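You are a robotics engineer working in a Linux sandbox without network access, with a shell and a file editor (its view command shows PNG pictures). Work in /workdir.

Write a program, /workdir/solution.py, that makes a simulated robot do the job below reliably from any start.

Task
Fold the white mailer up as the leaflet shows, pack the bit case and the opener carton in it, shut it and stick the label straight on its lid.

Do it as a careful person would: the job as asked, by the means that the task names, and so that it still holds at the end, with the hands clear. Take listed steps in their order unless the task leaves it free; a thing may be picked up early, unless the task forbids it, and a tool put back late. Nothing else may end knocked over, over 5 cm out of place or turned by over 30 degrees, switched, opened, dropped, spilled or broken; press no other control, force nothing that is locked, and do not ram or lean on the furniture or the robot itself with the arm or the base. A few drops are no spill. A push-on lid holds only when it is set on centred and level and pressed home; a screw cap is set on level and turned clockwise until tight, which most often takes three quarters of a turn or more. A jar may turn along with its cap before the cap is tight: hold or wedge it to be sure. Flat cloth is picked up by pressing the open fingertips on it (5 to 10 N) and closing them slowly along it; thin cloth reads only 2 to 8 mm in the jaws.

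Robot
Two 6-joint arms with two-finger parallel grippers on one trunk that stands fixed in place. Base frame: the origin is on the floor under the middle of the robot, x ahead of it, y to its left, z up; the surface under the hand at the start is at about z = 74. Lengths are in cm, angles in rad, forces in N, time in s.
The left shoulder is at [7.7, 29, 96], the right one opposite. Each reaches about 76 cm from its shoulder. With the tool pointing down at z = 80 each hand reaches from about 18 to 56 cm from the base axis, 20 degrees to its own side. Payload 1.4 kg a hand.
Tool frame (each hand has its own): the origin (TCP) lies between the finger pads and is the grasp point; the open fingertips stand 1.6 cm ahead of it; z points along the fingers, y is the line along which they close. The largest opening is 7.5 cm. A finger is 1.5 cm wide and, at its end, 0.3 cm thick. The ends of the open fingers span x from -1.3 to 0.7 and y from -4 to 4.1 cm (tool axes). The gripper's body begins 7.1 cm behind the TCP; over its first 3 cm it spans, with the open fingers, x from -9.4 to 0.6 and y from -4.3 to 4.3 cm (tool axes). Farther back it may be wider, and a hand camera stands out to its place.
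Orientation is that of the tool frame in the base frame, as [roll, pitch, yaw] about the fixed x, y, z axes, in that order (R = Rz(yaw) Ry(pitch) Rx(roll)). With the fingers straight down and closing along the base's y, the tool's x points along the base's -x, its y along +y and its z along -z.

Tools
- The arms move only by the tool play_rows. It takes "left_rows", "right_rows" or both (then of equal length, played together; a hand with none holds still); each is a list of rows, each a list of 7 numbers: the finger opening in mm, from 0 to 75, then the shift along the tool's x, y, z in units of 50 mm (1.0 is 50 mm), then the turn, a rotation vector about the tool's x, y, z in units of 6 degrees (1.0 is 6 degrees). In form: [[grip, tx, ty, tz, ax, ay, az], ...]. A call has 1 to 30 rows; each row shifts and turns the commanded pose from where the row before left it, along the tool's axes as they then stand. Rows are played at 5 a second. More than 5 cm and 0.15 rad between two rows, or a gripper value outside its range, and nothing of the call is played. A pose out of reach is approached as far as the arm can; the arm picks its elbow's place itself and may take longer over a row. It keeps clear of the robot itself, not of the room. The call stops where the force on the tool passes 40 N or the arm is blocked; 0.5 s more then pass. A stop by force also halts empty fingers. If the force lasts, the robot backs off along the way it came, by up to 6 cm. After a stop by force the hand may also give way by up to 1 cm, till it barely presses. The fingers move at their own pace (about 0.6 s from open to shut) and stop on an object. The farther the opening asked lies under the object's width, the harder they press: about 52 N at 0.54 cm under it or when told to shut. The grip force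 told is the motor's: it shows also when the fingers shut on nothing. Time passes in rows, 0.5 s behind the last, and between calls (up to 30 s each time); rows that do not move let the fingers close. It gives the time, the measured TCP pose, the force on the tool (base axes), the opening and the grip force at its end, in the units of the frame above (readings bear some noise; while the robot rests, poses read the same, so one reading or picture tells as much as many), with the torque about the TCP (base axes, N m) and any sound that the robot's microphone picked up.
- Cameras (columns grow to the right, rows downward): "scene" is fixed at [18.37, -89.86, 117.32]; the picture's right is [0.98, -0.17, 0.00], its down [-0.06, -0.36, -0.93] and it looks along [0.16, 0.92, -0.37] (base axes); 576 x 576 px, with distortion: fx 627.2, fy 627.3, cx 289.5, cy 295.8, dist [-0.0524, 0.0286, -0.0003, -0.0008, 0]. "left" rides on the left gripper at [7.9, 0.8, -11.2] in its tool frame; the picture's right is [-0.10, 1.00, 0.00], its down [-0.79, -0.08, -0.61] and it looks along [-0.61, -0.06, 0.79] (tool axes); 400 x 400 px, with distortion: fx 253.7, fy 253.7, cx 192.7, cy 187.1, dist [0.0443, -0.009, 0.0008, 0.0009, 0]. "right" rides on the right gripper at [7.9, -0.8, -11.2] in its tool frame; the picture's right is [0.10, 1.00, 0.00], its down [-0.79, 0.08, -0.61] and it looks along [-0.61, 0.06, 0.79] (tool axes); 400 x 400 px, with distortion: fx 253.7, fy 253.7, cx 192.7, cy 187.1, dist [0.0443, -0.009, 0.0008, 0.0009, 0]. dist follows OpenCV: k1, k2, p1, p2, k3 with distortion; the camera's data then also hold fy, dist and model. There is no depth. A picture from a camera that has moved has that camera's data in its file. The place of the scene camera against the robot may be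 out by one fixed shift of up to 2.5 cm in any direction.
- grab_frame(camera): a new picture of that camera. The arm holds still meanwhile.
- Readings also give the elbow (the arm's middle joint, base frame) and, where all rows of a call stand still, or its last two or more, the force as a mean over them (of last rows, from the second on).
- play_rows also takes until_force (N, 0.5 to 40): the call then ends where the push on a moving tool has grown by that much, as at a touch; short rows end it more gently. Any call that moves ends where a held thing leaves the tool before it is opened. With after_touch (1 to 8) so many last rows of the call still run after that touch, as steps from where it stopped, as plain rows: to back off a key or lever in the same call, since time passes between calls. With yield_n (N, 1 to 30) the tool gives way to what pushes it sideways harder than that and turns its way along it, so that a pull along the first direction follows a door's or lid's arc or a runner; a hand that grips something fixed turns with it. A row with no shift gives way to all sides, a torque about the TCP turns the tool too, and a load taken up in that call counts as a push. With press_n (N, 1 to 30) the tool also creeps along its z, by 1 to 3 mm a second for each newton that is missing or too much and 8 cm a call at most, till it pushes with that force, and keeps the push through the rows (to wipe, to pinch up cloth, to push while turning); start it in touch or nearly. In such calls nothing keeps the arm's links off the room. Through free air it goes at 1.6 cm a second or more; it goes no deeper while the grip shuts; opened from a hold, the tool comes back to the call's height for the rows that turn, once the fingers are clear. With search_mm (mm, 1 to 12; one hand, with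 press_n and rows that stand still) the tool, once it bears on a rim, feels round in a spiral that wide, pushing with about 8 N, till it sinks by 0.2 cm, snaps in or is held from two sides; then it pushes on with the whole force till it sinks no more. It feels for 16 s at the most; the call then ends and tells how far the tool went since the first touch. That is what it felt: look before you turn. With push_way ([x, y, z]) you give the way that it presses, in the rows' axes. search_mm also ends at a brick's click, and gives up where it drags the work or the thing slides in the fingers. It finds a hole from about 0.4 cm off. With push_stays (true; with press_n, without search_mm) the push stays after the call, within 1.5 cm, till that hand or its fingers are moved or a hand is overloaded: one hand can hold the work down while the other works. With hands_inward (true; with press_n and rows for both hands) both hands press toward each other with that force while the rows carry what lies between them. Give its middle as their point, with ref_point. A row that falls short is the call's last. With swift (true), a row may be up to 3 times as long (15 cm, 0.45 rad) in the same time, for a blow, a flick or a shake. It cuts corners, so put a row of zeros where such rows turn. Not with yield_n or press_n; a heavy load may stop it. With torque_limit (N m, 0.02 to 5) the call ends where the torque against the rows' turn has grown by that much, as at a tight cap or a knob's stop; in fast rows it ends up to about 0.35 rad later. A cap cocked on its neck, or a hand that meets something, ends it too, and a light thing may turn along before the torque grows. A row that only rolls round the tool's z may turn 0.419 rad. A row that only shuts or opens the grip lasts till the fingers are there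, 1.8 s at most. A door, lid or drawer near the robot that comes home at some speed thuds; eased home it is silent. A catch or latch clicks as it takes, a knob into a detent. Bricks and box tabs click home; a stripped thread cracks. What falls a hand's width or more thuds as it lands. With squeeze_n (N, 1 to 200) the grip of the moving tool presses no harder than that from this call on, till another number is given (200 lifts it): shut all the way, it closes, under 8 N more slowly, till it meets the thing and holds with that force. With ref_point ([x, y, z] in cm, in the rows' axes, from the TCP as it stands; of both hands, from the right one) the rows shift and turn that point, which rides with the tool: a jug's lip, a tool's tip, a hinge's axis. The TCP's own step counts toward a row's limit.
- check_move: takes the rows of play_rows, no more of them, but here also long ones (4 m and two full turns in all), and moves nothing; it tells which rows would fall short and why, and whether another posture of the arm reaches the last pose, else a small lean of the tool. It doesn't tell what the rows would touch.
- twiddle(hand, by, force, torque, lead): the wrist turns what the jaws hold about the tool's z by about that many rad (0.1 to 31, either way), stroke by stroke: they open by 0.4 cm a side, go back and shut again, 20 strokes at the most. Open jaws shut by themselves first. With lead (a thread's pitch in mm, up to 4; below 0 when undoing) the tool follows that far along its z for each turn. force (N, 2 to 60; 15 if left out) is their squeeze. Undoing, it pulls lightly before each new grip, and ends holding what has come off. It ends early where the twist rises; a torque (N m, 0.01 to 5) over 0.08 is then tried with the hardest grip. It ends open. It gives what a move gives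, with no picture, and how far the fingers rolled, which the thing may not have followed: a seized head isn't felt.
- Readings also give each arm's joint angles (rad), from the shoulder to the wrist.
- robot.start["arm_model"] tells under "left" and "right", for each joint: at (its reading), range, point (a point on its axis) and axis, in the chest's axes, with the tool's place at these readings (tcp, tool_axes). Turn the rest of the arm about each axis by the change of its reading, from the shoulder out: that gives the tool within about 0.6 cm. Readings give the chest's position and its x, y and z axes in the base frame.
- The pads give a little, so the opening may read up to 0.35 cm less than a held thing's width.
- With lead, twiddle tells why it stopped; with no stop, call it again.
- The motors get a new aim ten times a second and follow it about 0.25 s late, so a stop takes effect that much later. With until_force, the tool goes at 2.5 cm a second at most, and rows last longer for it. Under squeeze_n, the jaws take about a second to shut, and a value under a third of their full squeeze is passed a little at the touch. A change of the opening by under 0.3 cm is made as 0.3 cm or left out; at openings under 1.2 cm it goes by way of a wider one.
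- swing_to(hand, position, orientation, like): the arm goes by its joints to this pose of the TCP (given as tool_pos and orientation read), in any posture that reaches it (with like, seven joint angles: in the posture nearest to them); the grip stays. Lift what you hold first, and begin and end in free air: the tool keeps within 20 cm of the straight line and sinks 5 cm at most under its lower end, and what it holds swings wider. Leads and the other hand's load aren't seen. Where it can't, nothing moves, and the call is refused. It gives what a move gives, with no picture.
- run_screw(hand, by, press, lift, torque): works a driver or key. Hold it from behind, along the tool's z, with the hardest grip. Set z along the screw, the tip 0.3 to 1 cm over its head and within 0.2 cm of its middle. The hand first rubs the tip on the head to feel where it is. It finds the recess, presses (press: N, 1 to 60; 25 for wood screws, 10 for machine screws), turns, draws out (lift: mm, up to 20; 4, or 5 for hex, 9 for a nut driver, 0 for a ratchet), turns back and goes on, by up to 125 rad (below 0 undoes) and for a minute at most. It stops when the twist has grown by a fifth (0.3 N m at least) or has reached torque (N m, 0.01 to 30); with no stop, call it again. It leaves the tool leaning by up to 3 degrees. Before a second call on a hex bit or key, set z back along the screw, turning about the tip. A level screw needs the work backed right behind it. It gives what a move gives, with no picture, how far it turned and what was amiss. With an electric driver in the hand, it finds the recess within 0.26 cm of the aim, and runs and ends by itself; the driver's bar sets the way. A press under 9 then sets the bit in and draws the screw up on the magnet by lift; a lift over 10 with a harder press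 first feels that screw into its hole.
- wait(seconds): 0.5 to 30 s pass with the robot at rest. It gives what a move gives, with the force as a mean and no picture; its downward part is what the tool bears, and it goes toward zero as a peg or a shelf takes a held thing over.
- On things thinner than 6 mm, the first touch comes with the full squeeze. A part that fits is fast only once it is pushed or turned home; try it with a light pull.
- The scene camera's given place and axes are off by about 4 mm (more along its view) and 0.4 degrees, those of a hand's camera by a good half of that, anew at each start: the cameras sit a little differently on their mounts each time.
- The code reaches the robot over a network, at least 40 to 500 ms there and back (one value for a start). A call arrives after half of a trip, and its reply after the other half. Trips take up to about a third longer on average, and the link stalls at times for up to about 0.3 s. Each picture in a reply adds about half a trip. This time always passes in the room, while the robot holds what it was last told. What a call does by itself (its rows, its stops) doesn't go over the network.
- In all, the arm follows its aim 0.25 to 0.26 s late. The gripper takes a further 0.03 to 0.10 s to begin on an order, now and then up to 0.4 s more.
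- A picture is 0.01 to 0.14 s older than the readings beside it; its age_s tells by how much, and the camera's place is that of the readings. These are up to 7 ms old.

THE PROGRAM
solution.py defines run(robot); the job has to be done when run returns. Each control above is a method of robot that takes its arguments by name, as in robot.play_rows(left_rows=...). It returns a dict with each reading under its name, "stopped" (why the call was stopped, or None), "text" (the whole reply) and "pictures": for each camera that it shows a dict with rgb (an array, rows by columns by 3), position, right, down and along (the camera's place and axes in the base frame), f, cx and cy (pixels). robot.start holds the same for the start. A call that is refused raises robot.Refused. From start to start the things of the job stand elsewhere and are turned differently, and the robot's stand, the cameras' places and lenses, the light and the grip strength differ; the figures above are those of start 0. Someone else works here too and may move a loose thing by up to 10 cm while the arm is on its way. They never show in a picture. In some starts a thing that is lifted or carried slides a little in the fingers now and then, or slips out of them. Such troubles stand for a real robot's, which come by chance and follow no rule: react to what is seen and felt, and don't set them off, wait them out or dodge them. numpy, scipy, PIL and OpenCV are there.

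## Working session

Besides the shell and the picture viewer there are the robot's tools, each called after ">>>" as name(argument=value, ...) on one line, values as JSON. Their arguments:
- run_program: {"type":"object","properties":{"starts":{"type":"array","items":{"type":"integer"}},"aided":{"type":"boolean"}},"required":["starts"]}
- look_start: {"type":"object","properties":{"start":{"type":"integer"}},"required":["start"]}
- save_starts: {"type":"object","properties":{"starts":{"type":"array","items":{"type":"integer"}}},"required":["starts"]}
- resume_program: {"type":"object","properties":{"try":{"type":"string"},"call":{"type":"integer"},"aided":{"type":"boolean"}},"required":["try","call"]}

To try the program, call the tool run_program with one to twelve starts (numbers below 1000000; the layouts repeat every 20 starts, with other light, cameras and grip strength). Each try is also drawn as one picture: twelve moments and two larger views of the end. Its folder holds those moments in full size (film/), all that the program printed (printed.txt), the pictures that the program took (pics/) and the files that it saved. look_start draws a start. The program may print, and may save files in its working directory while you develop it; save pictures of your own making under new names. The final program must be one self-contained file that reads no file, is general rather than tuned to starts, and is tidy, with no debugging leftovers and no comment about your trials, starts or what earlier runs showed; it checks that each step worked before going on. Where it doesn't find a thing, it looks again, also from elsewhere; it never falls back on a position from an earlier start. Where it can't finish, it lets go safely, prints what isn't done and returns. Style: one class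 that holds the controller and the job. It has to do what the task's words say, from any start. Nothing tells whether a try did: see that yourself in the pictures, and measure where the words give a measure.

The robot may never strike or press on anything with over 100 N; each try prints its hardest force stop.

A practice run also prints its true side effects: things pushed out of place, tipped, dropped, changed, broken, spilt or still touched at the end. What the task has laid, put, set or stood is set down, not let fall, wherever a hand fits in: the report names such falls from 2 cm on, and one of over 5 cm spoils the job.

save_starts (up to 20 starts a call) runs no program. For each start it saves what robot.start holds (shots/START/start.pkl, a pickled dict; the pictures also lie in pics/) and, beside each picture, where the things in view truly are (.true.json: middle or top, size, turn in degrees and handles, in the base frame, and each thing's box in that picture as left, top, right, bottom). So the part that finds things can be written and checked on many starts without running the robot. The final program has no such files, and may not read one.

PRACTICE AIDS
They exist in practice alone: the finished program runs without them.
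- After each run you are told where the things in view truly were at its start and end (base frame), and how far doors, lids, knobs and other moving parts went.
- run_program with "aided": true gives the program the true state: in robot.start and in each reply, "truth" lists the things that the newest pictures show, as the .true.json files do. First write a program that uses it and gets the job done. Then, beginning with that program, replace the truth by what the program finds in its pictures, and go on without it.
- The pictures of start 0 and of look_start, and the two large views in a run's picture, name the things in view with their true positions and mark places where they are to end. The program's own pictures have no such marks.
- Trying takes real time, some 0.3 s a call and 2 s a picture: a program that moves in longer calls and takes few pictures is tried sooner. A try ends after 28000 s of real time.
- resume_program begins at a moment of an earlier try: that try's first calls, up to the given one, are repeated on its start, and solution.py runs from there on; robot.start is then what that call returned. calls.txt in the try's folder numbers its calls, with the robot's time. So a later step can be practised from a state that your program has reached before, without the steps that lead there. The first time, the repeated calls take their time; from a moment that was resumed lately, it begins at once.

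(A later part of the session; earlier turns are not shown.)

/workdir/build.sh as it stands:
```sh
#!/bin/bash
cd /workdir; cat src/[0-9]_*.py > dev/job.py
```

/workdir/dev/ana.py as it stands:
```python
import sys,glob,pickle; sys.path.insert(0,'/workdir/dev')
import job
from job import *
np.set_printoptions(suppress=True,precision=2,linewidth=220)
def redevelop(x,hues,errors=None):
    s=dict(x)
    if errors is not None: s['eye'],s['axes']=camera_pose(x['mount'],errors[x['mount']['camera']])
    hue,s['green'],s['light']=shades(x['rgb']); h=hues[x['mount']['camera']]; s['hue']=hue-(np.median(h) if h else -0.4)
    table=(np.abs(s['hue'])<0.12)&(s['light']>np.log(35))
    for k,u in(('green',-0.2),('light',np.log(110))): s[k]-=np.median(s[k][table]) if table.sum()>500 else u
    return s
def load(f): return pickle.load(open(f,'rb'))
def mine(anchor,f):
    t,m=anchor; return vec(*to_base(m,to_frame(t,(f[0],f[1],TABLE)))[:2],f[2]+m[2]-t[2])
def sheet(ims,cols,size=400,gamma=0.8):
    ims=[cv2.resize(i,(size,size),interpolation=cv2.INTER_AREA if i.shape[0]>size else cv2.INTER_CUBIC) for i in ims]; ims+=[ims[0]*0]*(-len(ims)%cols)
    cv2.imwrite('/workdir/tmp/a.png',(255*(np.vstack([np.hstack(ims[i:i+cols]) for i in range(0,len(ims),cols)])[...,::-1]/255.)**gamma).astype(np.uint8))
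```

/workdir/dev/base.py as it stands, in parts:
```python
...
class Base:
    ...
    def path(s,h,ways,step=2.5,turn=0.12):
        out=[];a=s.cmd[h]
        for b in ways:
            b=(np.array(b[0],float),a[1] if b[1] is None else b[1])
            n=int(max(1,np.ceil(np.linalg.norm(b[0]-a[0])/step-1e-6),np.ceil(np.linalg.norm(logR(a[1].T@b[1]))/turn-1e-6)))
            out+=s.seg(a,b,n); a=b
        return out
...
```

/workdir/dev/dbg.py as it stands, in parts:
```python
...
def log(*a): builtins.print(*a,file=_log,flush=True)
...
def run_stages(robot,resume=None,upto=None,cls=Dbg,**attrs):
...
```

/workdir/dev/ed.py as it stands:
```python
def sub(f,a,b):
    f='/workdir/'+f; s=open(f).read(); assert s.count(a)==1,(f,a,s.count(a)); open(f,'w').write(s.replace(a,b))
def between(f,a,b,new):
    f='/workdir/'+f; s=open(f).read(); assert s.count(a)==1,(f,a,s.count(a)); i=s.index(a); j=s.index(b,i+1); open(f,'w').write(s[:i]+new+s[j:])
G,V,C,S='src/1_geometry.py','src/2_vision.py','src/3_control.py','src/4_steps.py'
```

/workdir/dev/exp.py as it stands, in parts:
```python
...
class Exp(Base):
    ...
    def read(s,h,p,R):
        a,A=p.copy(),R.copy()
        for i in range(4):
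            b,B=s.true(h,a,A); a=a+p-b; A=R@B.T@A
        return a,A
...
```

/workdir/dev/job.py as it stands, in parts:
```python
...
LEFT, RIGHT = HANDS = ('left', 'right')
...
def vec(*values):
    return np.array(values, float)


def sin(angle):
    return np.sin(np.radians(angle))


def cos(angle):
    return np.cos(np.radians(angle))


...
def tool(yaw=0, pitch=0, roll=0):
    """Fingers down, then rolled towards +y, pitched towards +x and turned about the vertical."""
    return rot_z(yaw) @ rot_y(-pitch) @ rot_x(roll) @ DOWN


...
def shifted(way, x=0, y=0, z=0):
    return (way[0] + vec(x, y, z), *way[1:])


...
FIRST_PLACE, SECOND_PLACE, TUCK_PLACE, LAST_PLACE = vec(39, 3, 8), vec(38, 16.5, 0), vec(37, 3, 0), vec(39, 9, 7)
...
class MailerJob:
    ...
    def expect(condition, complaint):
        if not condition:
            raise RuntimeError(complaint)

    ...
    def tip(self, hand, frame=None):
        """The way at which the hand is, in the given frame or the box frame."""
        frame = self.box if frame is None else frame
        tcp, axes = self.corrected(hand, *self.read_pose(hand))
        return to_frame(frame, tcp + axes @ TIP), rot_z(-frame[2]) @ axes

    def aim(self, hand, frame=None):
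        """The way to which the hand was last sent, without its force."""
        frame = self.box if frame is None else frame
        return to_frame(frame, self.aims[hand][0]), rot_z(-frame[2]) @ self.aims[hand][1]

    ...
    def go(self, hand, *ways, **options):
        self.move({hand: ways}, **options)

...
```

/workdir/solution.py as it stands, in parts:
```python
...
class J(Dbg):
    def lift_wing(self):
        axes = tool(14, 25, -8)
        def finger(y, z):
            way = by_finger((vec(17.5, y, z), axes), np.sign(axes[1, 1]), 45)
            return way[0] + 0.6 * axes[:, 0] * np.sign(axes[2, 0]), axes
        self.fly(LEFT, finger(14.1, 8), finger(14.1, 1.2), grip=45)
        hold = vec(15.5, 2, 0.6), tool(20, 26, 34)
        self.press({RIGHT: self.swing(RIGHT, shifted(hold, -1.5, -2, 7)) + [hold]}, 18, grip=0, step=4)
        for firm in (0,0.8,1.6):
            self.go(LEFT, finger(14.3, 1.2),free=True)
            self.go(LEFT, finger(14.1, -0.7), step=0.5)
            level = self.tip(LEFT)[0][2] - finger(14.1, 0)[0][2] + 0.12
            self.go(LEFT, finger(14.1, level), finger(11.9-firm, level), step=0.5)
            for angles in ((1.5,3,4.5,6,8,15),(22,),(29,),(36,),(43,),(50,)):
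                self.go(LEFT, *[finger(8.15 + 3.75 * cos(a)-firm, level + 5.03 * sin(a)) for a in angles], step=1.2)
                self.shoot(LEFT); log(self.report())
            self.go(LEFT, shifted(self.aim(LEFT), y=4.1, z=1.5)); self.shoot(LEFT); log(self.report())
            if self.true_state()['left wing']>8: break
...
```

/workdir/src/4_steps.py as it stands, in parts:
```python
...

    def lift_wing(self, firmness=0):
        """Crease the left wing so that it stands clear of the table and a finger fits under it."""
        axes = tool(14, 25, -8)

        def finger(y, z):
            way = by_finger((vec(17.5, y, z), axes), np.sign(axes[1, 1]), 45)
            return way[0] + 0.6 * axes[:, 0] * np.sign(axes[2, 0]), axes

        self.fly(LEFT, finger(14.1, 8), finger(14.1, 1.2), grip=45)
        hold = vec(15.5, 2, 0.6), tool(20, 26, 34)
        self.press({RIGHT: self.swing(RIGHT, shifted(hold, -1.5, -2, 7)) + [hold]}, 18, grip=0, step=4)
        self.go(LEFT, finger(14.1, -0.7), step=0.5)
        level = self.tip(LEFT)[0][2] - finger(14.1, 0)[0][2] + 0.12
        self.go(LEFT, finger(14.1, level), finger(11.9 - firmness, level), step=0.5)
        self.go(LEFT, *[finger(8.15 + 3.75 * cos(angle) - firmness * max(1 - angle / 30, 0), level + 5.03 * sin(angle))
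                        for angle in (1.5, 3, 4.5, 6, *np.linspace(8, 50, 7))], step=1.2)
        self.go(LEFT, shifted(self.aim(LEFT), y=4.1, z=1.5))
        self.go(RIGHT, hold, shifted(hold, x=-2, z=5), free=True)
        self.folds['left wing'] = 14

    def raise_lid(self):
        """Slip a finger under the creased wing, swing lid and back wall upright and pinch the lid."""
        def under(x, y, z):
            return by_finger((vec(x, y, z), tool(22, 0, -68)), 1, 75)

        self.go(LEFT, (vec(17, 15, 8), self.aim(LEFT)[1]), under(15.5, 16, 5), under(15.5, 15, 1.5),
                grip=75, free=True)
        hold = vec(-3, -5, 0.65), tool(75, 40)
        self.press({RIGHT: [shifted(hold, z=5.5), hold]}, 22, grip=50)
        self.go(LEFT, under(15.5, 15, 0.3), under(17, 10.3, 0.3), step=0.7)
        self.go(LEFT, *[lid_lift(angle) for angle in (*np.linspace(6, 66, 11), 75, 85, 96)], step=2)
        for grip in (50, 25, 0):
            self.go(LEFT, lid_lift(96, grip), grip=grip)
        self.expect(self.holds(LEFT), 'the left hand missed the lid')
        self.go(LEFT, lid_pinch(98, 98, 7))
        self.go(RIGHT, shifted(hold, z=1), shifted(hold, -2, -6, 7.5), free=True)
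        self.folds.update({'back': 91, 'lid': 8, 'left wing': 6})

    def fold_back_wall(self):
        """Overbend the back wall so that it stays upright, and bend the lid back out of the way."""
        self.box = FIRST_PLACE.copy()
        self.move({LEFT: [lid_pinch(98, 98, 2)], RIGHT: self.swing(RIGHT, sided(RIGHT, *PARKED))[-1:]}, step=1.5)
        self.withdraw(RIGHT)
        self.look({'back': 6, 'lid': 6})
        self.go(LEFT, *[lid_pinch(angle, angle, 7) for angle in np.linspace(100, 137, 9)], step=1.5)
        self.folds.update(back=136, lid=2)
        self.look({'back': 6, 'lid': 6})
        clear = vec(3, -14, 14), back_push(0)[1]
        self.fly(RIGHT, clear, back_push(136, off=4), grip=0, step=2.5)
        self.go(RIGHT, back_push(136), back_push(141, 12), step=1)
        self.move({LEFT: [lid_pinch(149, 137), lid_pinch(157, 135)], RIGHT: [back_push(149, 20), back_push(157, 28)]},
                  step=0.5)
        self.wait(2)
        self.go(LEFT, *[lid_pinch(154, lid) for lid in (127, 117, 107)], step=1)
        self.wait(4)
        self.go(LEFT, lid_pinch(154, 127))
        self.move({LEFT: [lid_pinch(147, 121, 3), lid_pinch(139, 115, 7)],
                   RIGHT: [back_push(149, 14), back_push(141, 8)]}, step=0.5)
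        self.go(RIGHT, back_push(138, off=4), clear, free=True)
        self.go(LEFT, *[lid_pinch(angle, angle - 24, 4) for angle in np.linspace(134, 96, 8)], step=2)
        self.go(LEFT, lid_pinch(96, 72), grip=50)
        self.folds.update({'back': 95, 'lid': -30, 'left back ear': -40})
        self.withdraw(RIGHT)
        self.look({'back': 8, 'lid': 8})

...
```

```bash
cd /workdir; cat last.sh; d=$(ls -d runs/* | tail -1); grep -v '^$' $d/log.txt | cut -c1-200
```

```text
#!/bin/bash
ls -d /workdir/runs/* | sort | tail -1
== wing call 93
94 [162] lift_wing:9 L[18.3 11.9 1.9] e[-0.1 -0.2 0.2] F[-1 1 2] o4.51 
95 [165] lift_wing:11 R[15.2 2. 2.3] e[-0.3 0. 0.2] F[-4 -2 2] o0.0 
96 [167] lift_wing:11 R[15.5 2.1 0.4] e[-0. 0.1 0.2] F[-5 -2 4] o0.0 
97 [169] lift_wing:11 R[15.4 1.9 -0. ] e[-0.1 -0.1 -0.4] F[0 -2 19] o0.0 
98 [170] lift_wing:13 L[18.2 12.2 1.7] e[-0.2 -0. -0.1] F[-3 1 1] o4.51 
99 [172] lift_wing:14 L[18.4 12.1 0.3] e[-0.1 0.1 0.5] F[-4 1 12] o4.51 
100 [174] lift_wing:16 L[18.5 11.1 0.4] e[0. 1.3 -0.1] F[-4 6 2] o4.54 
101 [176] lift_wing:18 L[18.5 11.1 0.4] e[0. 1.2 -0.3] F[-2 5 -1] o4.54 
103 [178] lift_wing:18 L[18.5 11.1 0.5] e[0. 1.3 -0.5] F[0 3 -2] o4.54 
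105 [180] lift_wing:18 L[18.5 11.1 0.6] e[0. 1.3 -0.5] F[1 4 -3] o4.54 | Lwing 2
107 [181] lift_wing:18 L[18.5 11. 1.2] e[0. 1.3 -0.6] F[1 3 -3] o4.54 | Lwing 8
109 [184] lift_wing:18 L[18.5 8.8 4. ] e[0.1 0.3 -0.3] F[-1 1 -1] o4.51 | Lwing 0
111 [186] lift_wing:20 L[18.5 12.7 5.5] e[0.1 0.1 -0.3] F[5 -1 -1] o4.51 
113 [188] lift_wing:13 L[18.5 12.5 1.8] e[0. 0.2 0. ] F[0 1 2] o4.51 
114 [190] lift_wing:14 L[18.3 12.2 0.3] e[-0.1 0.2 0.5] F[-8 3 12] o4.51 
115 [193] lift_wing:16 L[18.4 11. 0.3] e[-0.1 1.8 -0.2] F[-4 8 4] o4.54 
116 [194] lift_wing:18 L[18.4 11. 0.3] e[-0. 1.8 -0.4] F[-2 6 1] o4.54 
118 [196] lift_wing:18 L[18.4 11. 0.4] e[0. 1.8 -0.5] F[0 5 -1] o4.54 
120 [198] lift_wing:18 L[18.5 11. 0.6] e[0. 1.7 -0.5] F[2 3 -3] o4.54 | Lwing 2
122 [200] lift_wing:18 L[18.5 11. 1.2] e[0. 1.6 -0.5] F[2 3 -3] o4.54 | Lwing 9
124 [203] lift_wing:18 L[18.6 8.7 4. ] e[0.1 0.2 -0.3] F[0 1 -2] o4.51 | Lwing 0
126 [205] lift_wing:20 L[18.5 12.6 5.5] e[0. 0. -0.3] F[5 -3 -1] o4.51 
128 [207] lift_wing:13 L[18.5 12.2 1.8] e[0.1 -0. 0. ] F[1 0 1] o4.51 
129 [208] lift_wing:14 L[18.4 12.2 0.3] e[-0.1 0.1 0.5] F[-6 3 12] o4.51 
130 [212] lift_wing:16 L[18.3 10.9 0.3] e[-0.1 2.5 -0.1] F[-4 10 5] o4.54 
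131 [213] lift_wing:18 L[18.4 10.9 0.4] e[-0. 2.3 -0.3] F[1 6 3] o4.54 
133 [215] lift_wing:18 L[18.4 11. 0.5] e[-0. 2.3 -0.5] F[3 5 0] o4.56 
135 [217] lift_wing:18 L[18.4 11. 0.5] e[0. 2.2 -0.6] F[2 5 -2] o4.56 | Lwing 2
137 [219] lift_wing:18 L[18.5 11. 1.2] e[0. 2. -0.5] F[4 2 -2] o4.54 | Lwing 9
139 [221] lift_wing:18 L[18.6 8.7 3.9] e[0.1 0.2 -0.3] F[5 -1 -2] o4.51 | Lwing 0
141 [224] lift_wing:20 L[18.5 12.6 5.5] e[0.1 0. -0.3] F[6 -3 -1] o4.51 
== end call 142
```

```bash
cd /workdir; python3 - <<'E'
s=open('solution.py').read()
s=s.replace("for firm in (0,0.7,1.4):","for firm in (0,0.8,1.6):").replace("-firm*max(1-a/30,0)","-firm").replace("((1.5,3),(4.5,6),(8,),(15,),(22,29,36,43,50))","((1.5,3,4.5,6,8,15),(22,),(29,),(36,),(43,),(50,))")
open('solution.py','w').write(s)
E
```

```text
(no output)
```

>>> resume_program(try="099_start8", call=93, aided=true)

```text
start 8: the program ran to its end; ended at 209 s after 38 calls; force stops 0; side effects: swap box lid is still touched; picture: runs/101_start8/film.png
truly, at the start (base frame, cm): white mailer middle [32.5, -19.2, 74.1], turned -97.0 degrees; bit case middle [27.9, 25.7, 74.9], turned 101.0 degrees; white mailer inside top [32.9, -19.3, 74.3], turned -97.0 degrees; opener carton middle [44.0, 16.5, 74.9], turned -174.0 degrees; label middle [36.6, -44.3, 81.5], turned -97.0 degrees; white mailer left front ear middle [25.5, -6.9, 74.1], turned to -0.0 degrees (shut 90.0, open 0.0); white mailer left inner wall middle [34.8, 0.0, 74.1], turned to 0.0 degrees (shut 90.0, open 0.0); white mailer left wall top middle [34.4, -3.4, 74.1], turned to 0.0 degrees (shut 90.0, open 0.0); white mailer left outer wall middle [34.0, -6.8, 74.1], turned to -0.0 degrees (shut 90.0, open 0.0);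 white mailer left back ear middle [42.2, -8.9, 74.1], turned to 0.0 degrees (shut 90.0, open 0.0); white mailer front wall middle [24.1, -18.2, 74.1], turned to 0.0 degrees (shut 90.0, open 0.0); white mailer right front ear middle [22.8, -29.5, 74.1], turned to -0.0 degrees (shut 90.0, open 0.0); white mailer back wall middle [41.0, -20.2, 74.1], turned to -0.0 degrees (shut 90.0, open 0.0); white mailer right outer wall middle [31.0, -31.6, 74.1], turned to -0.0 degrees (shut 90.0, open 0.0); white mailer right wall top middle [30.6, -35.1, 74.1], turned to 0.0 degrees (shut 90.0, open 0.0); white mailer right back ear middle [39.5, -31.5, 74.1], turned to 0.0 degrees (shut 90.0, open 0.0)
truly, at the end (base frame, cm): white mailer middle [30.9, -2.3, 74.2], turned -94.0 degrees; bit case middle [40.8, 35.0, 74.9], turned 180.0 degrees; white mailer inside top [31.3, -2.3, 74.3], turned -94.0 degrees; opener carton middle [54.5, 43.3, 74.9], turned 180.0 degrees; label middle [36.6, -44.3, 81.5], turned -97.0 degrees; white mailer lid middle [47.8, -3.6, 74.1], turned to 0.0 degrees (shut 90.0, open 0.0); white mailer left lid wing middle [48.7, 6.8, 74.8], turned to 16.1 degrees (shut 90.0, open 0.0); white mailer back wall middle [39.5, -3.0, 74.1], turned to -0.0 degrees (shut 90.0, open 0.0); white mailer tuck flap middle [55.8, -4.2, 74.2], turned to 0.0 degrees (shut 90.0, open 0.0); white mailer left back ear middle [40.2, 8.4, 74.2], turned to 0.0 degrees (shut 90.0, open 0.0); white mailer right lid wing middle [47.1, -14.1, 74.2], turned to 0.0 degrees (shut 90.0, open 0.0); white mailer right back ear middle [38.5, -14.3, 74.2], turned to 0.0 degrees (shut 90.0, open 0.0); white mailer left outer wall middle [31.9, 10.2, 74.1], turned to 0.0 degrees (shut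 90.0, open 0.0); white mailer left wall top middle [32.2, 13.6, 74.2], turned to 0.1 degrees (shut 90.0, open 0.0); white mailer right outer wall middle [30.0, -14.8, 74.2], turned to -0.0 degrees (shut 90.0, open 0.0); white mailer left inner wall middle [32.4, 17.0, 74.2], turned to 0.1 degrees (shut 90.0, open 0.0)
truly, parts that move: white mailer left front ear turns from 90 (shut) to 0 (open) degrees: -0 at the start, -0 to -0 on the way, 0 at the end; white mailer left inner wall turns from 90 (shut) to 0 (open) degrees: 0 at the start, 0 to 0.1 on the way, 0.1 at the end; white mailer left wall top turns from 90 (shut) to 0 (open) degrees: 0 at the start, 0 to 0.1 on the way, 0.1 at the end; white mailer left outer wall turns from 90 (shut) to 0 (open) degrees: -0 at the start, -0 to -0 on the way, 0 at the end; white mailer left back ear turns from 90 (shut) to 0 (open) degrees: 0 at the start, 0 to 0 on the way, 0 at the end; white mailer front wall turns from 90 (shut) to 0 (open) degrees: 0 at the start, 0 to 0 on the way, 0 at the end; white mailer right front ear turns from 90 (shut) to 0 (open) degrees: -0 at the start, -0 to -0 on the way, 0 at the end; white mailer back wall turns from 90 (shut) to 0 (open) degrees: -0 at the start, -0 to -0 on the way, -0 at the end
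```

```bash
cd /workdir; d=$(ls -d runs/* | tail -1); grep -v '^$' $d/log.txt | cut -c1-200 | tail -n +6; cat > tmp/v.py <<E
import sys; sys.path.insert(0,'/workdir/dev')
from ana import *
fs=sorted(glob.glob('/workdir/$d/pics/*left.png')); print(len(fs))
sheet([cv2.imread(f)[...,::-1][90:290,100:300] for f in fs[-15:]][:12],4,320)
E
python3 tmp/v.py
```

```text
98 [170] lift_wing:13 L[18.2 12.2 1.7] e[-0.2 -0. -0.1] F[-5 2 2] o4.51 
99 [172] lift_wing:14 L[18.3 12.1 0.3] e[-0.1 0.1 0.5] F[-7 2 13] o4.51 
100 [174] lift_wing:16 L[18.4 11.1 0.4] e[-0.1 1.3 -0.1] F[-5 6 2] o4.54 
101 [176] lift_wing:18 L[18.4 11. 1.2] e[-0.1 1.3 -0.5] F[0 4 -3] o4.54 | Lwing 8
103 [178] lift_wing:18 L[18.3 10.9 1.8] e[-0.1 1.3 -0.6] F[1 5 -2] o4.54 | Lwing 14
| Lwing 0
105 [180] lift_wing:18 L[18.4 9.6 2.5] e[-0. 0.2 -0.3] F[0 0 -2] o4.51 
107 [182] lift_wing:18 L[18.5 9.4 3. ] e[0. 0.3 -0.4] F[0 1 -2] o4.51 
109 [184] lift_wing:18 L[18.5 9. 3.5] e[0. 0.2 -0.4] F[0 0 -1] o4.51 
111 [186] lift_wing:18 L[18.5 8.7 3.9] e[0.1 0.2 -0.4] F[0 1 -2] o4.51 
113 [188] lift_wing:20 L[18.4 12.7 5.6] e[-0. 0.1 -0.2] F[3 0 -2] o4.51 
115 [190] lift_wing:13 L[18.4 12.5 1.8] e[0. 0.3 0.1] F[0 0 3] o4.51 
116 [192] lift_wing:14 L[18.4 12.2 0.3] e[-0.1 0.2 0.4] F[-7 3 14] o4.51 
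117 [194] lift_wing:16 L[18.3 11. 0.3] e[-0.1 1.9 -0.1] F[-5 9 5] o4.54 
118 [197] lift_wing:18 L[18.4 10.9 1.1] e[-0.1 2. -0.6] F[2 7 -2] o4.56 | Lwing 7
120 [198] lift_wing:18 L[18.4 10.8 1.6] e[-0.1 2. -0.7] F[2 6 -3] o4.56 | Lwing 13
122 [200] lift_wing:18 L[18.4 10.6 2.2] e[-0. 2.1 -0.6] F[1 6 -2] o4.56 | Lwing 20
124 [202] lift_wing:18 L[18.4 10.4 2.8] e[-0.1 2.1 -0.6] F[1 6 -2] o4.56 | Lwing 27
126 [204] lift_wing:18 L[18.4 10.1 3.3] e[-0.1 2.1 -0.5] F[2 4 -2] o4.54 | Lwing 33
128 [206] lift_wing:18 L[18.4 9.8 3.8] e[-0.1 2.1 -0.5] F[0 6 1] o4.56 | Lwing 39
130 [208] lift_wing:20 L[18.4 12. 5.4] e[-0.1 0.2 -0.4] F[5 -2 -1] o4.51 | Lwing 16
== end call 131
14
```

View /workdir/tmp/a.png

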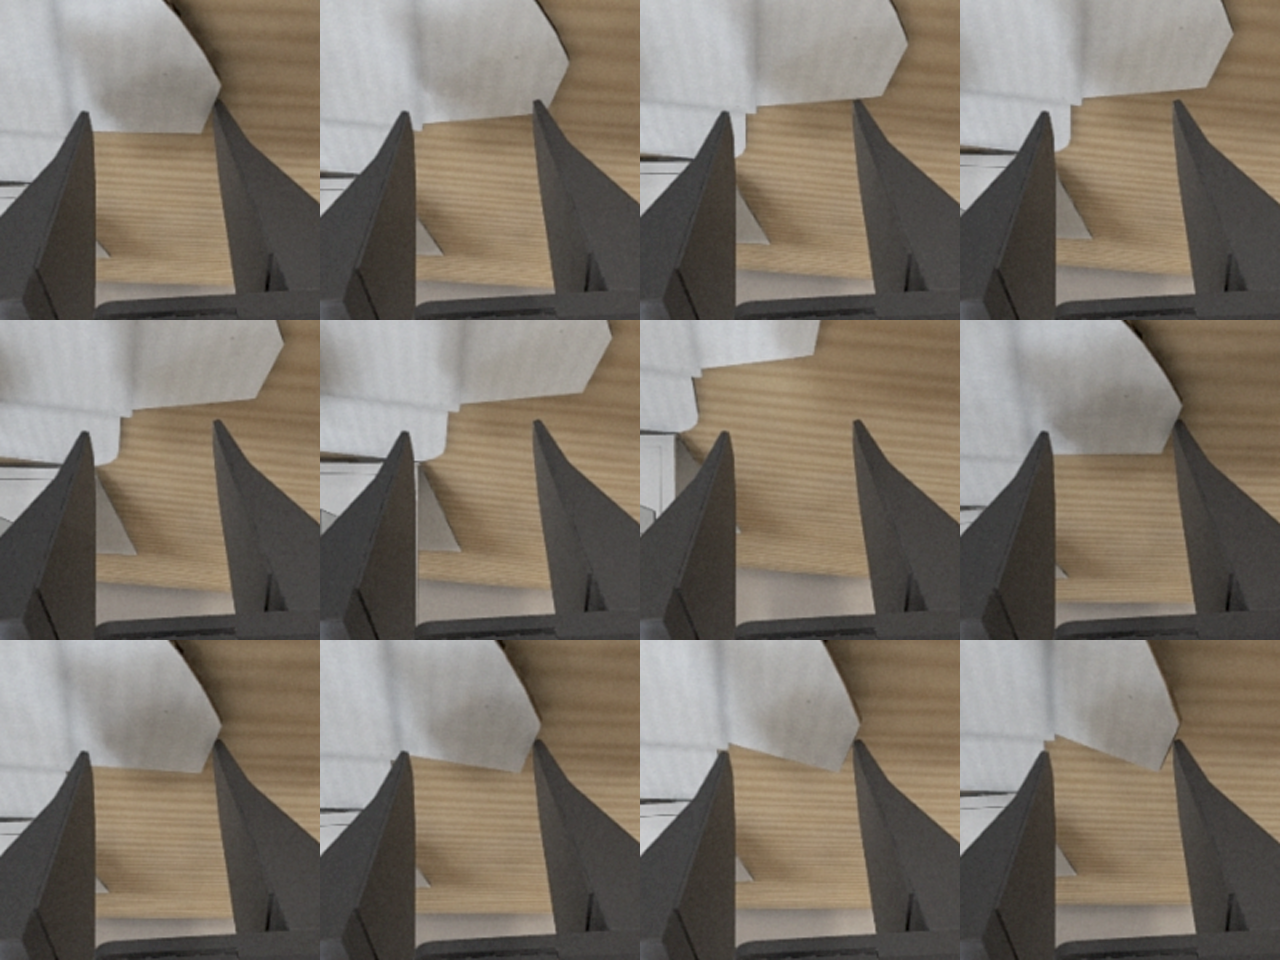

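```bash
cd /workdir/dev; python3 - <<'E'
from ed import *
sub(S,"    def lift_wing(self, firmness=0):","    def lift_wing(self):")
between(S,"        self.go(LEFT, finger(14.1, -0.7), step=0.5)","        self.go(RIGHT, hold, shifted(hold, x=-2, z=5), free=True)",'''        for radius in (2.8, 2.2, 1.7):
            self.go(LEFT, finger(14.1, -0.7), step=0.5)
            level = self.tip(LEFT)[0][2] - finger(14.1, 0)[0][2] + 0.12
            self.go(LEFT, finger(14.1, level), finger(8.15 + radius, level), step=0.5)
            self.go(LEFT, *[finger(4.4 + radius + 3.75 * cos(angle), level + 5.03 * sin(angle))
                            for angle in (1.5, 3, 4.5, 6, *np.linspace(8, 50, 7))], step=1.2)
            lifted = self.tip(LEFT)[0][1] - self.aim(LEFT)[0][1] > 1.1
            self.go(LEFT, finger(14.8, 5))
            if lifted:
                break
            self.go(LEFT, finger(14.3, 1.2), free=True)
        self.expect(lifted, 'the wing slips off the finger')
''')
sub(S,"hold = vec(-3, -5, 0.65), tool(75, 40)","hold = vec(-3.5, -6, 0.65), tool(70, 42)")
sub(S,"""        self.box = FIRST_PLACE.copy()
""","""        self.box = FIRST_PLACE + (2.5, 1.5, 3)    # the floor trails behind the lid
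""")
E
cd ..; ./build.sh; cd tmp; python3 ../dev/dry.py "range(0,20,3)" back
cat > /workdir/solution.py <<'E'
import sys; sys.path.insert(0,'/workdir/dev')
from dbg import run_stages
def run(robot): run_stages(robot)
E
cat > /workdir/lg.sh <<'E'
#!/bin/bash
# lg.sh RUN START FROM [TO]
sed -n "/^== $3 /,/^== ${4:-zzz} /p" /workdir/runs/$1_start$2/log.txt | grep -v '^misfits\|^$' | sed 's/ LOOK look:[0-9]*/ LOOK/; s/\. / /g; s/\.\]/]/g; s/-0 /0 /g; s/-0\]/0]/g' | cut -c1-${W:-210}
E
chmod +x /workdir/lg.sh
```

```text
Traceback (most recent call last):
  File "/workdir/tmp/../dev/dry.py", line 89, in <module>
    run(eval(sys.argv[1]),sys.argv[2] if len(sys.argv)>2 else None)
    ~~~^^^^^^^^^^^^^^^^^^^^^^^^^^^^^^^^^^^^^^^^^^^^^^^^^^^^^^^^^^^^
  File "/workdir/tmp/../dev/dry.py", line 79, in run
    d.stage=name; f()
                  ~^^
  File "/workdir/dev/job.py", line 1087, in lift_wing
    self.expect(lifted, 'the wing slips off the finger')
    ~~~~~~~~~~~^^^^^^^^^^^^^^^^^^^^^^^^^^^^^^^^^^^^^^^^^
  File "/workdir/dev/job.py", line 719, in expect
    raise RuntimeError(complaint)
RuntimeError: the wing slips off the finger
```

>>> run_program(starts=[1,8,19], aided=true)

```text
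start 1: the program ran to its end; ended at 147 s after 123 calls; force stops 0; side effects: swap box is still touched; swap box front is still touched; picture: runs/102_start1/film.png
truly, at the start (base frame, cm): white mailer middle [26.0, -4.1, 74.1], turned -115.0 degrees; bit case middle [33.3, 34.1, 74.9], turned 139.0 degrees; white mailer inside top [26.4, -4.3, 74.3], turned -115.0 degrees; opener carton middle [43.6, 26.9, 74.9], turned 86.0 degrees; label middle [39.2, -40.0, 81.5], turned -74.0 degrees; white mailer left wall top middle [32.9, 10.3, 74.1], turned to 0.0 degrees (shut 90.0, open 0.0); white mailer left inner wall middle [34.4, 13.4, 74.1], turned to 0.0 degrees (shut 90.0, open 0.0); white mailer left outer wall middle [31.4, 7.2, 74.1], turned to -0.0 degrees (shut 90.0, open 0.0); white mailer left front ear middle [23.3, 9.8, 74.1], turned to -0.0 degrees (shut 90.0, open 0.0); white mailer left back ear middle [38.5, 2.5, 74.1], turned to 0.0 degrees (shut 90.0, open 0.0); white mailer right back ear middle [28.7, -18.0, 74.1], turned to 0.0 degrees (shut 90.0, open 0.0); white mailer back wall middle [33.8, -7.8, 74.1], turned to -0.0 degrees (shut 90.0, open 0.0); white mailer right lid wing middle [36.8, -20.9, 74.1], turned to 0.0 degrees (shut 90.0, open 0.0); white mailer right outer wall middle [20.7, -15.4, 74.1], turned to -0.0 degrees (shut 90.0, open 0.0); white mailer right wall top middle [19.2, -18.5, 74.1], turned to 0.0 degrees (shut 90.0, open 0.0); white mailer lid middle [41.3, -11.4, 74.1], turned to -0.0 degrees (shut 90.0, open 0.0)
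truly, at the end (base frame, cm): white mailer middle [28.9, 0.3, 74.1], turned -94.0 degrees; bit case middle [41.0, 43.1, 74.9], turned 179.0 degrees; white mailer inside top [29.3, 0.3, 74.3], turned -94.0 degrees; opener carton middle [54.8, 35.0, 74.9], turned 179.0 degrees; label middle [39.2, -40.0, 81.5], turned -74.0 degrees; white mailer right front ear middle [19.7, -10.5, 74.2], turned to 0.0 degrees (shut 90.0, open 0.0); white mailer right outer wall middle [28.0, -12.2, 74.2], turned to 0.0 degrees (shut 90.0, open 0.0); white mailer left lid wing middle [46.5, 9.5, 74.7], turned to 13.5 degrees (shut 90.0, open 0.0); white mailer front wall middle [20.4, 0.9, 74.1], turned to -0.0 degrees (shut 90.0, open 0.0); white mailer left back ear middle [38.0, 11.0, 74.2], turned to 0.0 degrees (shut 90.0, open 0.0); white mailer right wall top middle [27.7, -15.7, 74.2], turned to 0.1 degrees (shut 90.0, open 0.0); white mailer right inner wall middle [27.5, -19.1, 74.2], turned to -0.0 degrees (shut 90.0, open 0.0); white mailer right back ear middle [36.4, -11.7, 74.2], turned to 0.0 degrees (shut 90.0, open 0.0); white mailer back wall middle [37.4, -0.3, 74.1], turned to -0.0 degrees (shut 90.0, open 0.0); white mailer left wall top middle [30.0, 16.2, 74.2], turned to 0.1 degrees (shut 90.0, open 0.0); white mailer lid middle [45.8, -0.9, 74.1], turned to 0.0 degrees (shut 90.0, open 0.0)
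truly, parts that move: white mailer left wall top turns from 90 (shut) to 0 (open) degrees: 0 at the start, 0 to 0.1 on the way, 0.1 at the end; white mailer left inner wall turns from 90 (shut) to 0 (open) degrees: 0 at the start, 0 to 0 on the way, 0 at the end; white mailer left outer wall turns from 90 (shut) to 0 (open) degrees: -0 at the start, -0 to -0 on the way, 0 at the end; white mailer left front ear turns from 90 (shut) to 0 (open) degrees: -0 at the start, -0 to -0 on the way, 0 at the end; white mailer left back ear turns from 90 (shut) to 0 (open) degrees: 0 at the start, 0 to 0 on the way, 0 at the end; white mailer right back ear turns from 90 (shut) to 0 (open) degrees: 0 at the start, 0 to 0 on the way, 0 at the end; white mailer back wall turns from 90 (shut) to 0 (open) degrees: -0 at the start, -0 to -0 on the way, -0 at the end; white mailer right lid wing turns from 90 (shut) to 0 (open) degrees: 0 at the start, 0 to 0 on the way, 0 at the end
FAILED lid a move was stopped (out of reach)

start 8: the program ran to its end; ended at 219 s after 117 calls; force stops 1, the hardest at 40 N; side effects: swap box is still touched; swap box front is still touched; swap box flap is still touched; picture: runs/102_start8/film.png
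truly, at the start (base frame, cm): white mailer middle [32.5, -19.2, 74.1], turned -97.0 degrees; bit case middle [27.9, 25.7, 74.9], turned 101.0 degrees; white mailer inside top [32.9, -19.3, 74.3], turned -97.0 degrees; opener carton middle [44.0, 16.5, 74.9], turned -174.0 degrees; label middle [36.6, -44.3, 81.5], turned -97.0 degrees; white mailer left front ear middle [25.5, -6.9, 74.1], turned to -0.0 degrees (shut 90.0, open 0.0); white mailer left inner wall middle [34.8, 0.0, 74.1], turned to 0.0 degrees (shut 90.0, open 0.0); white mailer left wall top middle [34.4, -3.4, 74.1], turned to 0.0 degrees (shut 90.0, open 0.0); white mailer left outer wall middle [34.0, -6.8, 74.1], turned to -0.0 degrees (shut 90.0, open 0.0); white mailer left back ear middle [42.2, -8.9, 74.1], turned to 0.0 degrees (shut 90.0, open 0.0); white mailer front wall middle [24.1, -18.2, 74.1], turned to 0.0 degrees (shut 90.0, open 0.0); white mailer right front ear middle [22.8, -29.5, 74.1], turned to -0.0 degrees (shut 90.0, open 0.0); white mailer back wall middle [41.0, -20.2, 74.1], turned to -0.0 degrees (shut 90.0, open 0.0); white mailer right outer wall middle [31.0, -31.6, 74.1], turned to -0.0 degrees (shut 90.0, open 0.0); white mailer right wall top middle [30.6, -35.1, 74.1], turned to 0.0 degrees (shut 90.0, open 0.0); white mailer right back ear middle [39.5, -31.5, 74.1], turned to 0.0 degrees (shut 90.0, open 0.0)
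truly, at the end (base frame, cm): white mailer middle [22.0, -2.4, 74.2], turned -72.0 degrees; white mailer inside top [22.4, -2.2, 74.3], turned -72.0 degrees; opener carton middle [54.5, 43.4, 74.9], turned -180.0 degrees; label middle [36.6, -44.3, 81.5], turned -97.0 degrees; white mailer left lid wing middle [29.6, 11.1, 84.1], turned to 17.4 degrees (shut 90.0, open 0.0); white mailer tuck flap middle [37.6, 2.8, 90.4], turned to 0.4 degrees (shut 90.0, open 0.0); white mailer right outer wall middle [26.0, -14.2, 74.2], turned to 0.3 degrees (shut 90.0, open 0.0); white mailer right back ear middle [32.4, -10.9, 76.6], turned to 0.0 degrees (shut 90.0, open 0.0); white mailer lid middle [33.4, 1.4, 83.7], turned to 2.9 degrees (shut 90.0, open 0.0); white mailer back wall middle [28.9, -0.1, 76.8], turned to 53.6 degrees (shut 90.0, open 0.0); white mailer right wall top middle [27.1, -17.5, 74.2], turned to 0.1 degrees (shut 90.0, open 0.0); white mailer right front ear middle [17.7, -15.8, 74.2], turned to 1.1 degrees (shut 90.0, open 0.0); white mailer front wall middle [14.0, -5.1, 74.2], turned to 1.1 degrees (shut 90.0, open 0.0); white mailer right lid wing middle [36.7, -8.6, 83.7], turned to 0.0 degrees (shut 90.0, open 0.0); white mailer right inner wall middle [28.2, -20.8, 74.2], turned to 0.0 degrees (shut 90.0, open 0.0); white mailer left back ear middle [25.3, 10.7, 76.6], turned to 0.1 degrees (shut 90.0, open 0.0)
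truly, parts that move: white mailer left front ear turns from 90 (shut) to 0 (open) degrees: -0 at the start, -0 to 0.1 on the way, 0.1 at the end; white mailer left inner wall turns from 90 (shut) to 0 (open) degrees: 0 at the start, 0 to 0.2 on the way, 0.1 at the end; white mailer left wall top turns from 90 (shut) to 0 (open) degrees: 0 at the start, -0.2 to 0 on the way, 0 at the end; white mailer left outer wall turns from 90 (shut) to 0 (open) degrees: -0 at the start, -0 to -0 on the way, 0 at the end; white mailer left back ear turns from 90 (shut) to 0 (open) degrees: 0 at the start, 0 to 0.1 on the way, 0.1 at the end; white mailer front wall turns from 90 (shut) to 0 (open) degrees: 0 at the start, 0 to 1.3 on the way, 1.1 at the end; white mailer right front ear turns from 90 (shut) to 0 (open) degrees: -0 at the start, -0 to 1.1 on the way, 1.1 at the end; white mailer back wall turns from 90 (shut) to 0 (open) degrees: -0 at the start, -0 to 53.9 on the way, 53.6 at the end
FAILED lid a move was stopped (stopped in row 28 (right hand): the force on the tool passed its limit at 40 N (the readings are from after the stop); the commanded pose is now the measured one)

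start 19: the program ran to its end; ended at 536 s after 347 calls; force stops 0; side effects: none; picture: runs/102_start19/film.png
truly, at the start (base frame, cm): white mailer middle [40.9, -11.5, 74.1], turned -59.0 degrees; bit case middle [45.6, 32.1, 74.9], turned 14.0 degrees; white mailer inside top [41.2, -11.3, 74.3], turned -59.0 degrees; opener carton middle [52.5, 23.3, 74.9], turned -169.0 degrees; label middle [50.0, -42.5, 81.5], turned -65.0 degrees; white mailer left inner wall middle [30.8, 5.1, 74.1], turned to 0.0 degrees (shut 90.0, open 0.0); white mailer left wall top middle [32.6, 2.2, 74.1], turned to 0.0 degrees (shut 90.0, open 0.0); white mailer left outer wall middle [34.4, -0.8, 74.1], turned to -0.0 degrees (shut 90.0, open 0.0); white mailer front wall middle [33.6, -15.9, 74.1], turned to 0.0 degrees (shut 90.0, open 0.0); white mailer left back ear middle [42.2, 2.6, 74.1], turned to 0.0 degrees (shut 90.0, open 0.0); white mailer left front ear middle [27.8, -6.1, 74.1], turned to -0.0 degrees (shut 90.0, open 0.0); white mailer left lid wing middle [49.9, 6.3, 74.1], turned to 0.0 degrees (shut 90.0, open 0.0); white mailer right front ear middle [39.6, -25.6, 74.1], turned to -0.0 degrees (shut 90.0, open 0.0); white mailer right outer wall middle [47.4, -22.2, 74.1], turned to -0.0 degrees (shut 90.0, open 0.0); white mailer back wall middle [48.2, -7.0, 74.1], turned to -0.0 degrees (shut 90.0, open 0.0); white mailer right wall top middle [49.2, -25.1, 74.1], turned to 0.0 degrees (shut 90.0, open 0.0)
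truly, at the end (base frame, cm): white mailer middle [39.3, 9.2, 74.1], turned -83.0 degrees; bit case middle [39.7, 9.3, 75.2], turned -83.0 degrees; white mailer inside top [39.7, 9.3, 74.3], turned -83.0 degrees; opener carton middle [54.8, 43.4, 74.9], turned -179.0 degrees; label middle [50.0, -42.5, 81.5], turned -65.0 degrees; white mailer left lid wing middle [46.7, 20.7, 84.9], turned to 7.3 degrees (shut 90.0, open 0.0); label feeder middle [53.9, -40.7, 77.7], turned -65.0 degrees; white mailer left back ear middle [41.5, 18.6, 77.4], turned to 89.4 degrees (shut 90.0, open 0.0); white mailer left wall top middle [38.2, 18.2, 80.5], turned to 78.5 degrees (shut 90.0, open 0.0); white mailer left outer wall middle [38.2, 18.5, 77.3], turned to 89.6 degrees (shut 90.0, open 0.0); white mailer left inner wall middle [38.2, 17.8, 77.5], turned to 100.7 degrees (shut 90.0, open 0.0); white mailer right lid wing middle [49.6, -0.1, 84.8], turned to 0.0 degrees (shut 90.0, open 0.0); white mailer right wall top middle [40.5, 0.3, 80.5], turned to 81.2 degrees (shut 90.0, open 0.0); white mailer right outer wall middle [40.5, -0.1, 77.3], turned to 89.6 degrees (shut 90.0, open 0.0); white mailer right inner wall middle [40.4, 0.7, 77.5], turned to 98.1 degrees (shut 90.0, open 0.0); white mailer tuck flap middle [49.9, 10.6, 91.6], turned to 59.4 degrees (shut 90.0, open 0.0)
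truly, parts that move: white mailer left inner wall turns from 90 (shut) to 0 (open) degrees: 0 at the start, 0 to 117.3 on the way, 100.7 at the end; white mailer left wall top turns from 90 (shut) to 0 (open) degrees: 0 at the start, 0 to 86.4 on the way, 78.5 at the end; white mailer left outer wall turns from 90 (shut) to 0 (open) degrees: -0 at the start, -0 to 90.4 on the way, 89.6 at the end; white mailer front wall turns from 90 (shut) to 0 (open) degrees: 0 at the start, 0 to 158 on the way, 87.6 at the end; white mailer left back ear turns from 90 (shut) to 0 (open) degrees: 0 at the start, -78.8 to 149.1 on the way, 89.4 at the end; white mailer left front ear turns from 90 (shut) to 0 (open) degrees: -0 at the start, -68.3 to 142.4 on the way, 89.5 at the end; white mailer left lid wing turns from 90 (shut) to 0 (open) degrees: 0 at the start, -0.2 to 40.4 on the way, 7.3 at the end; white mailer right front ear turns from 90 (shut) to 0 (open) degrees: -0 at the start, -68.3 to 141.9 on the way, 89.5 at the end
FAILED carton the opener carton was not found
```

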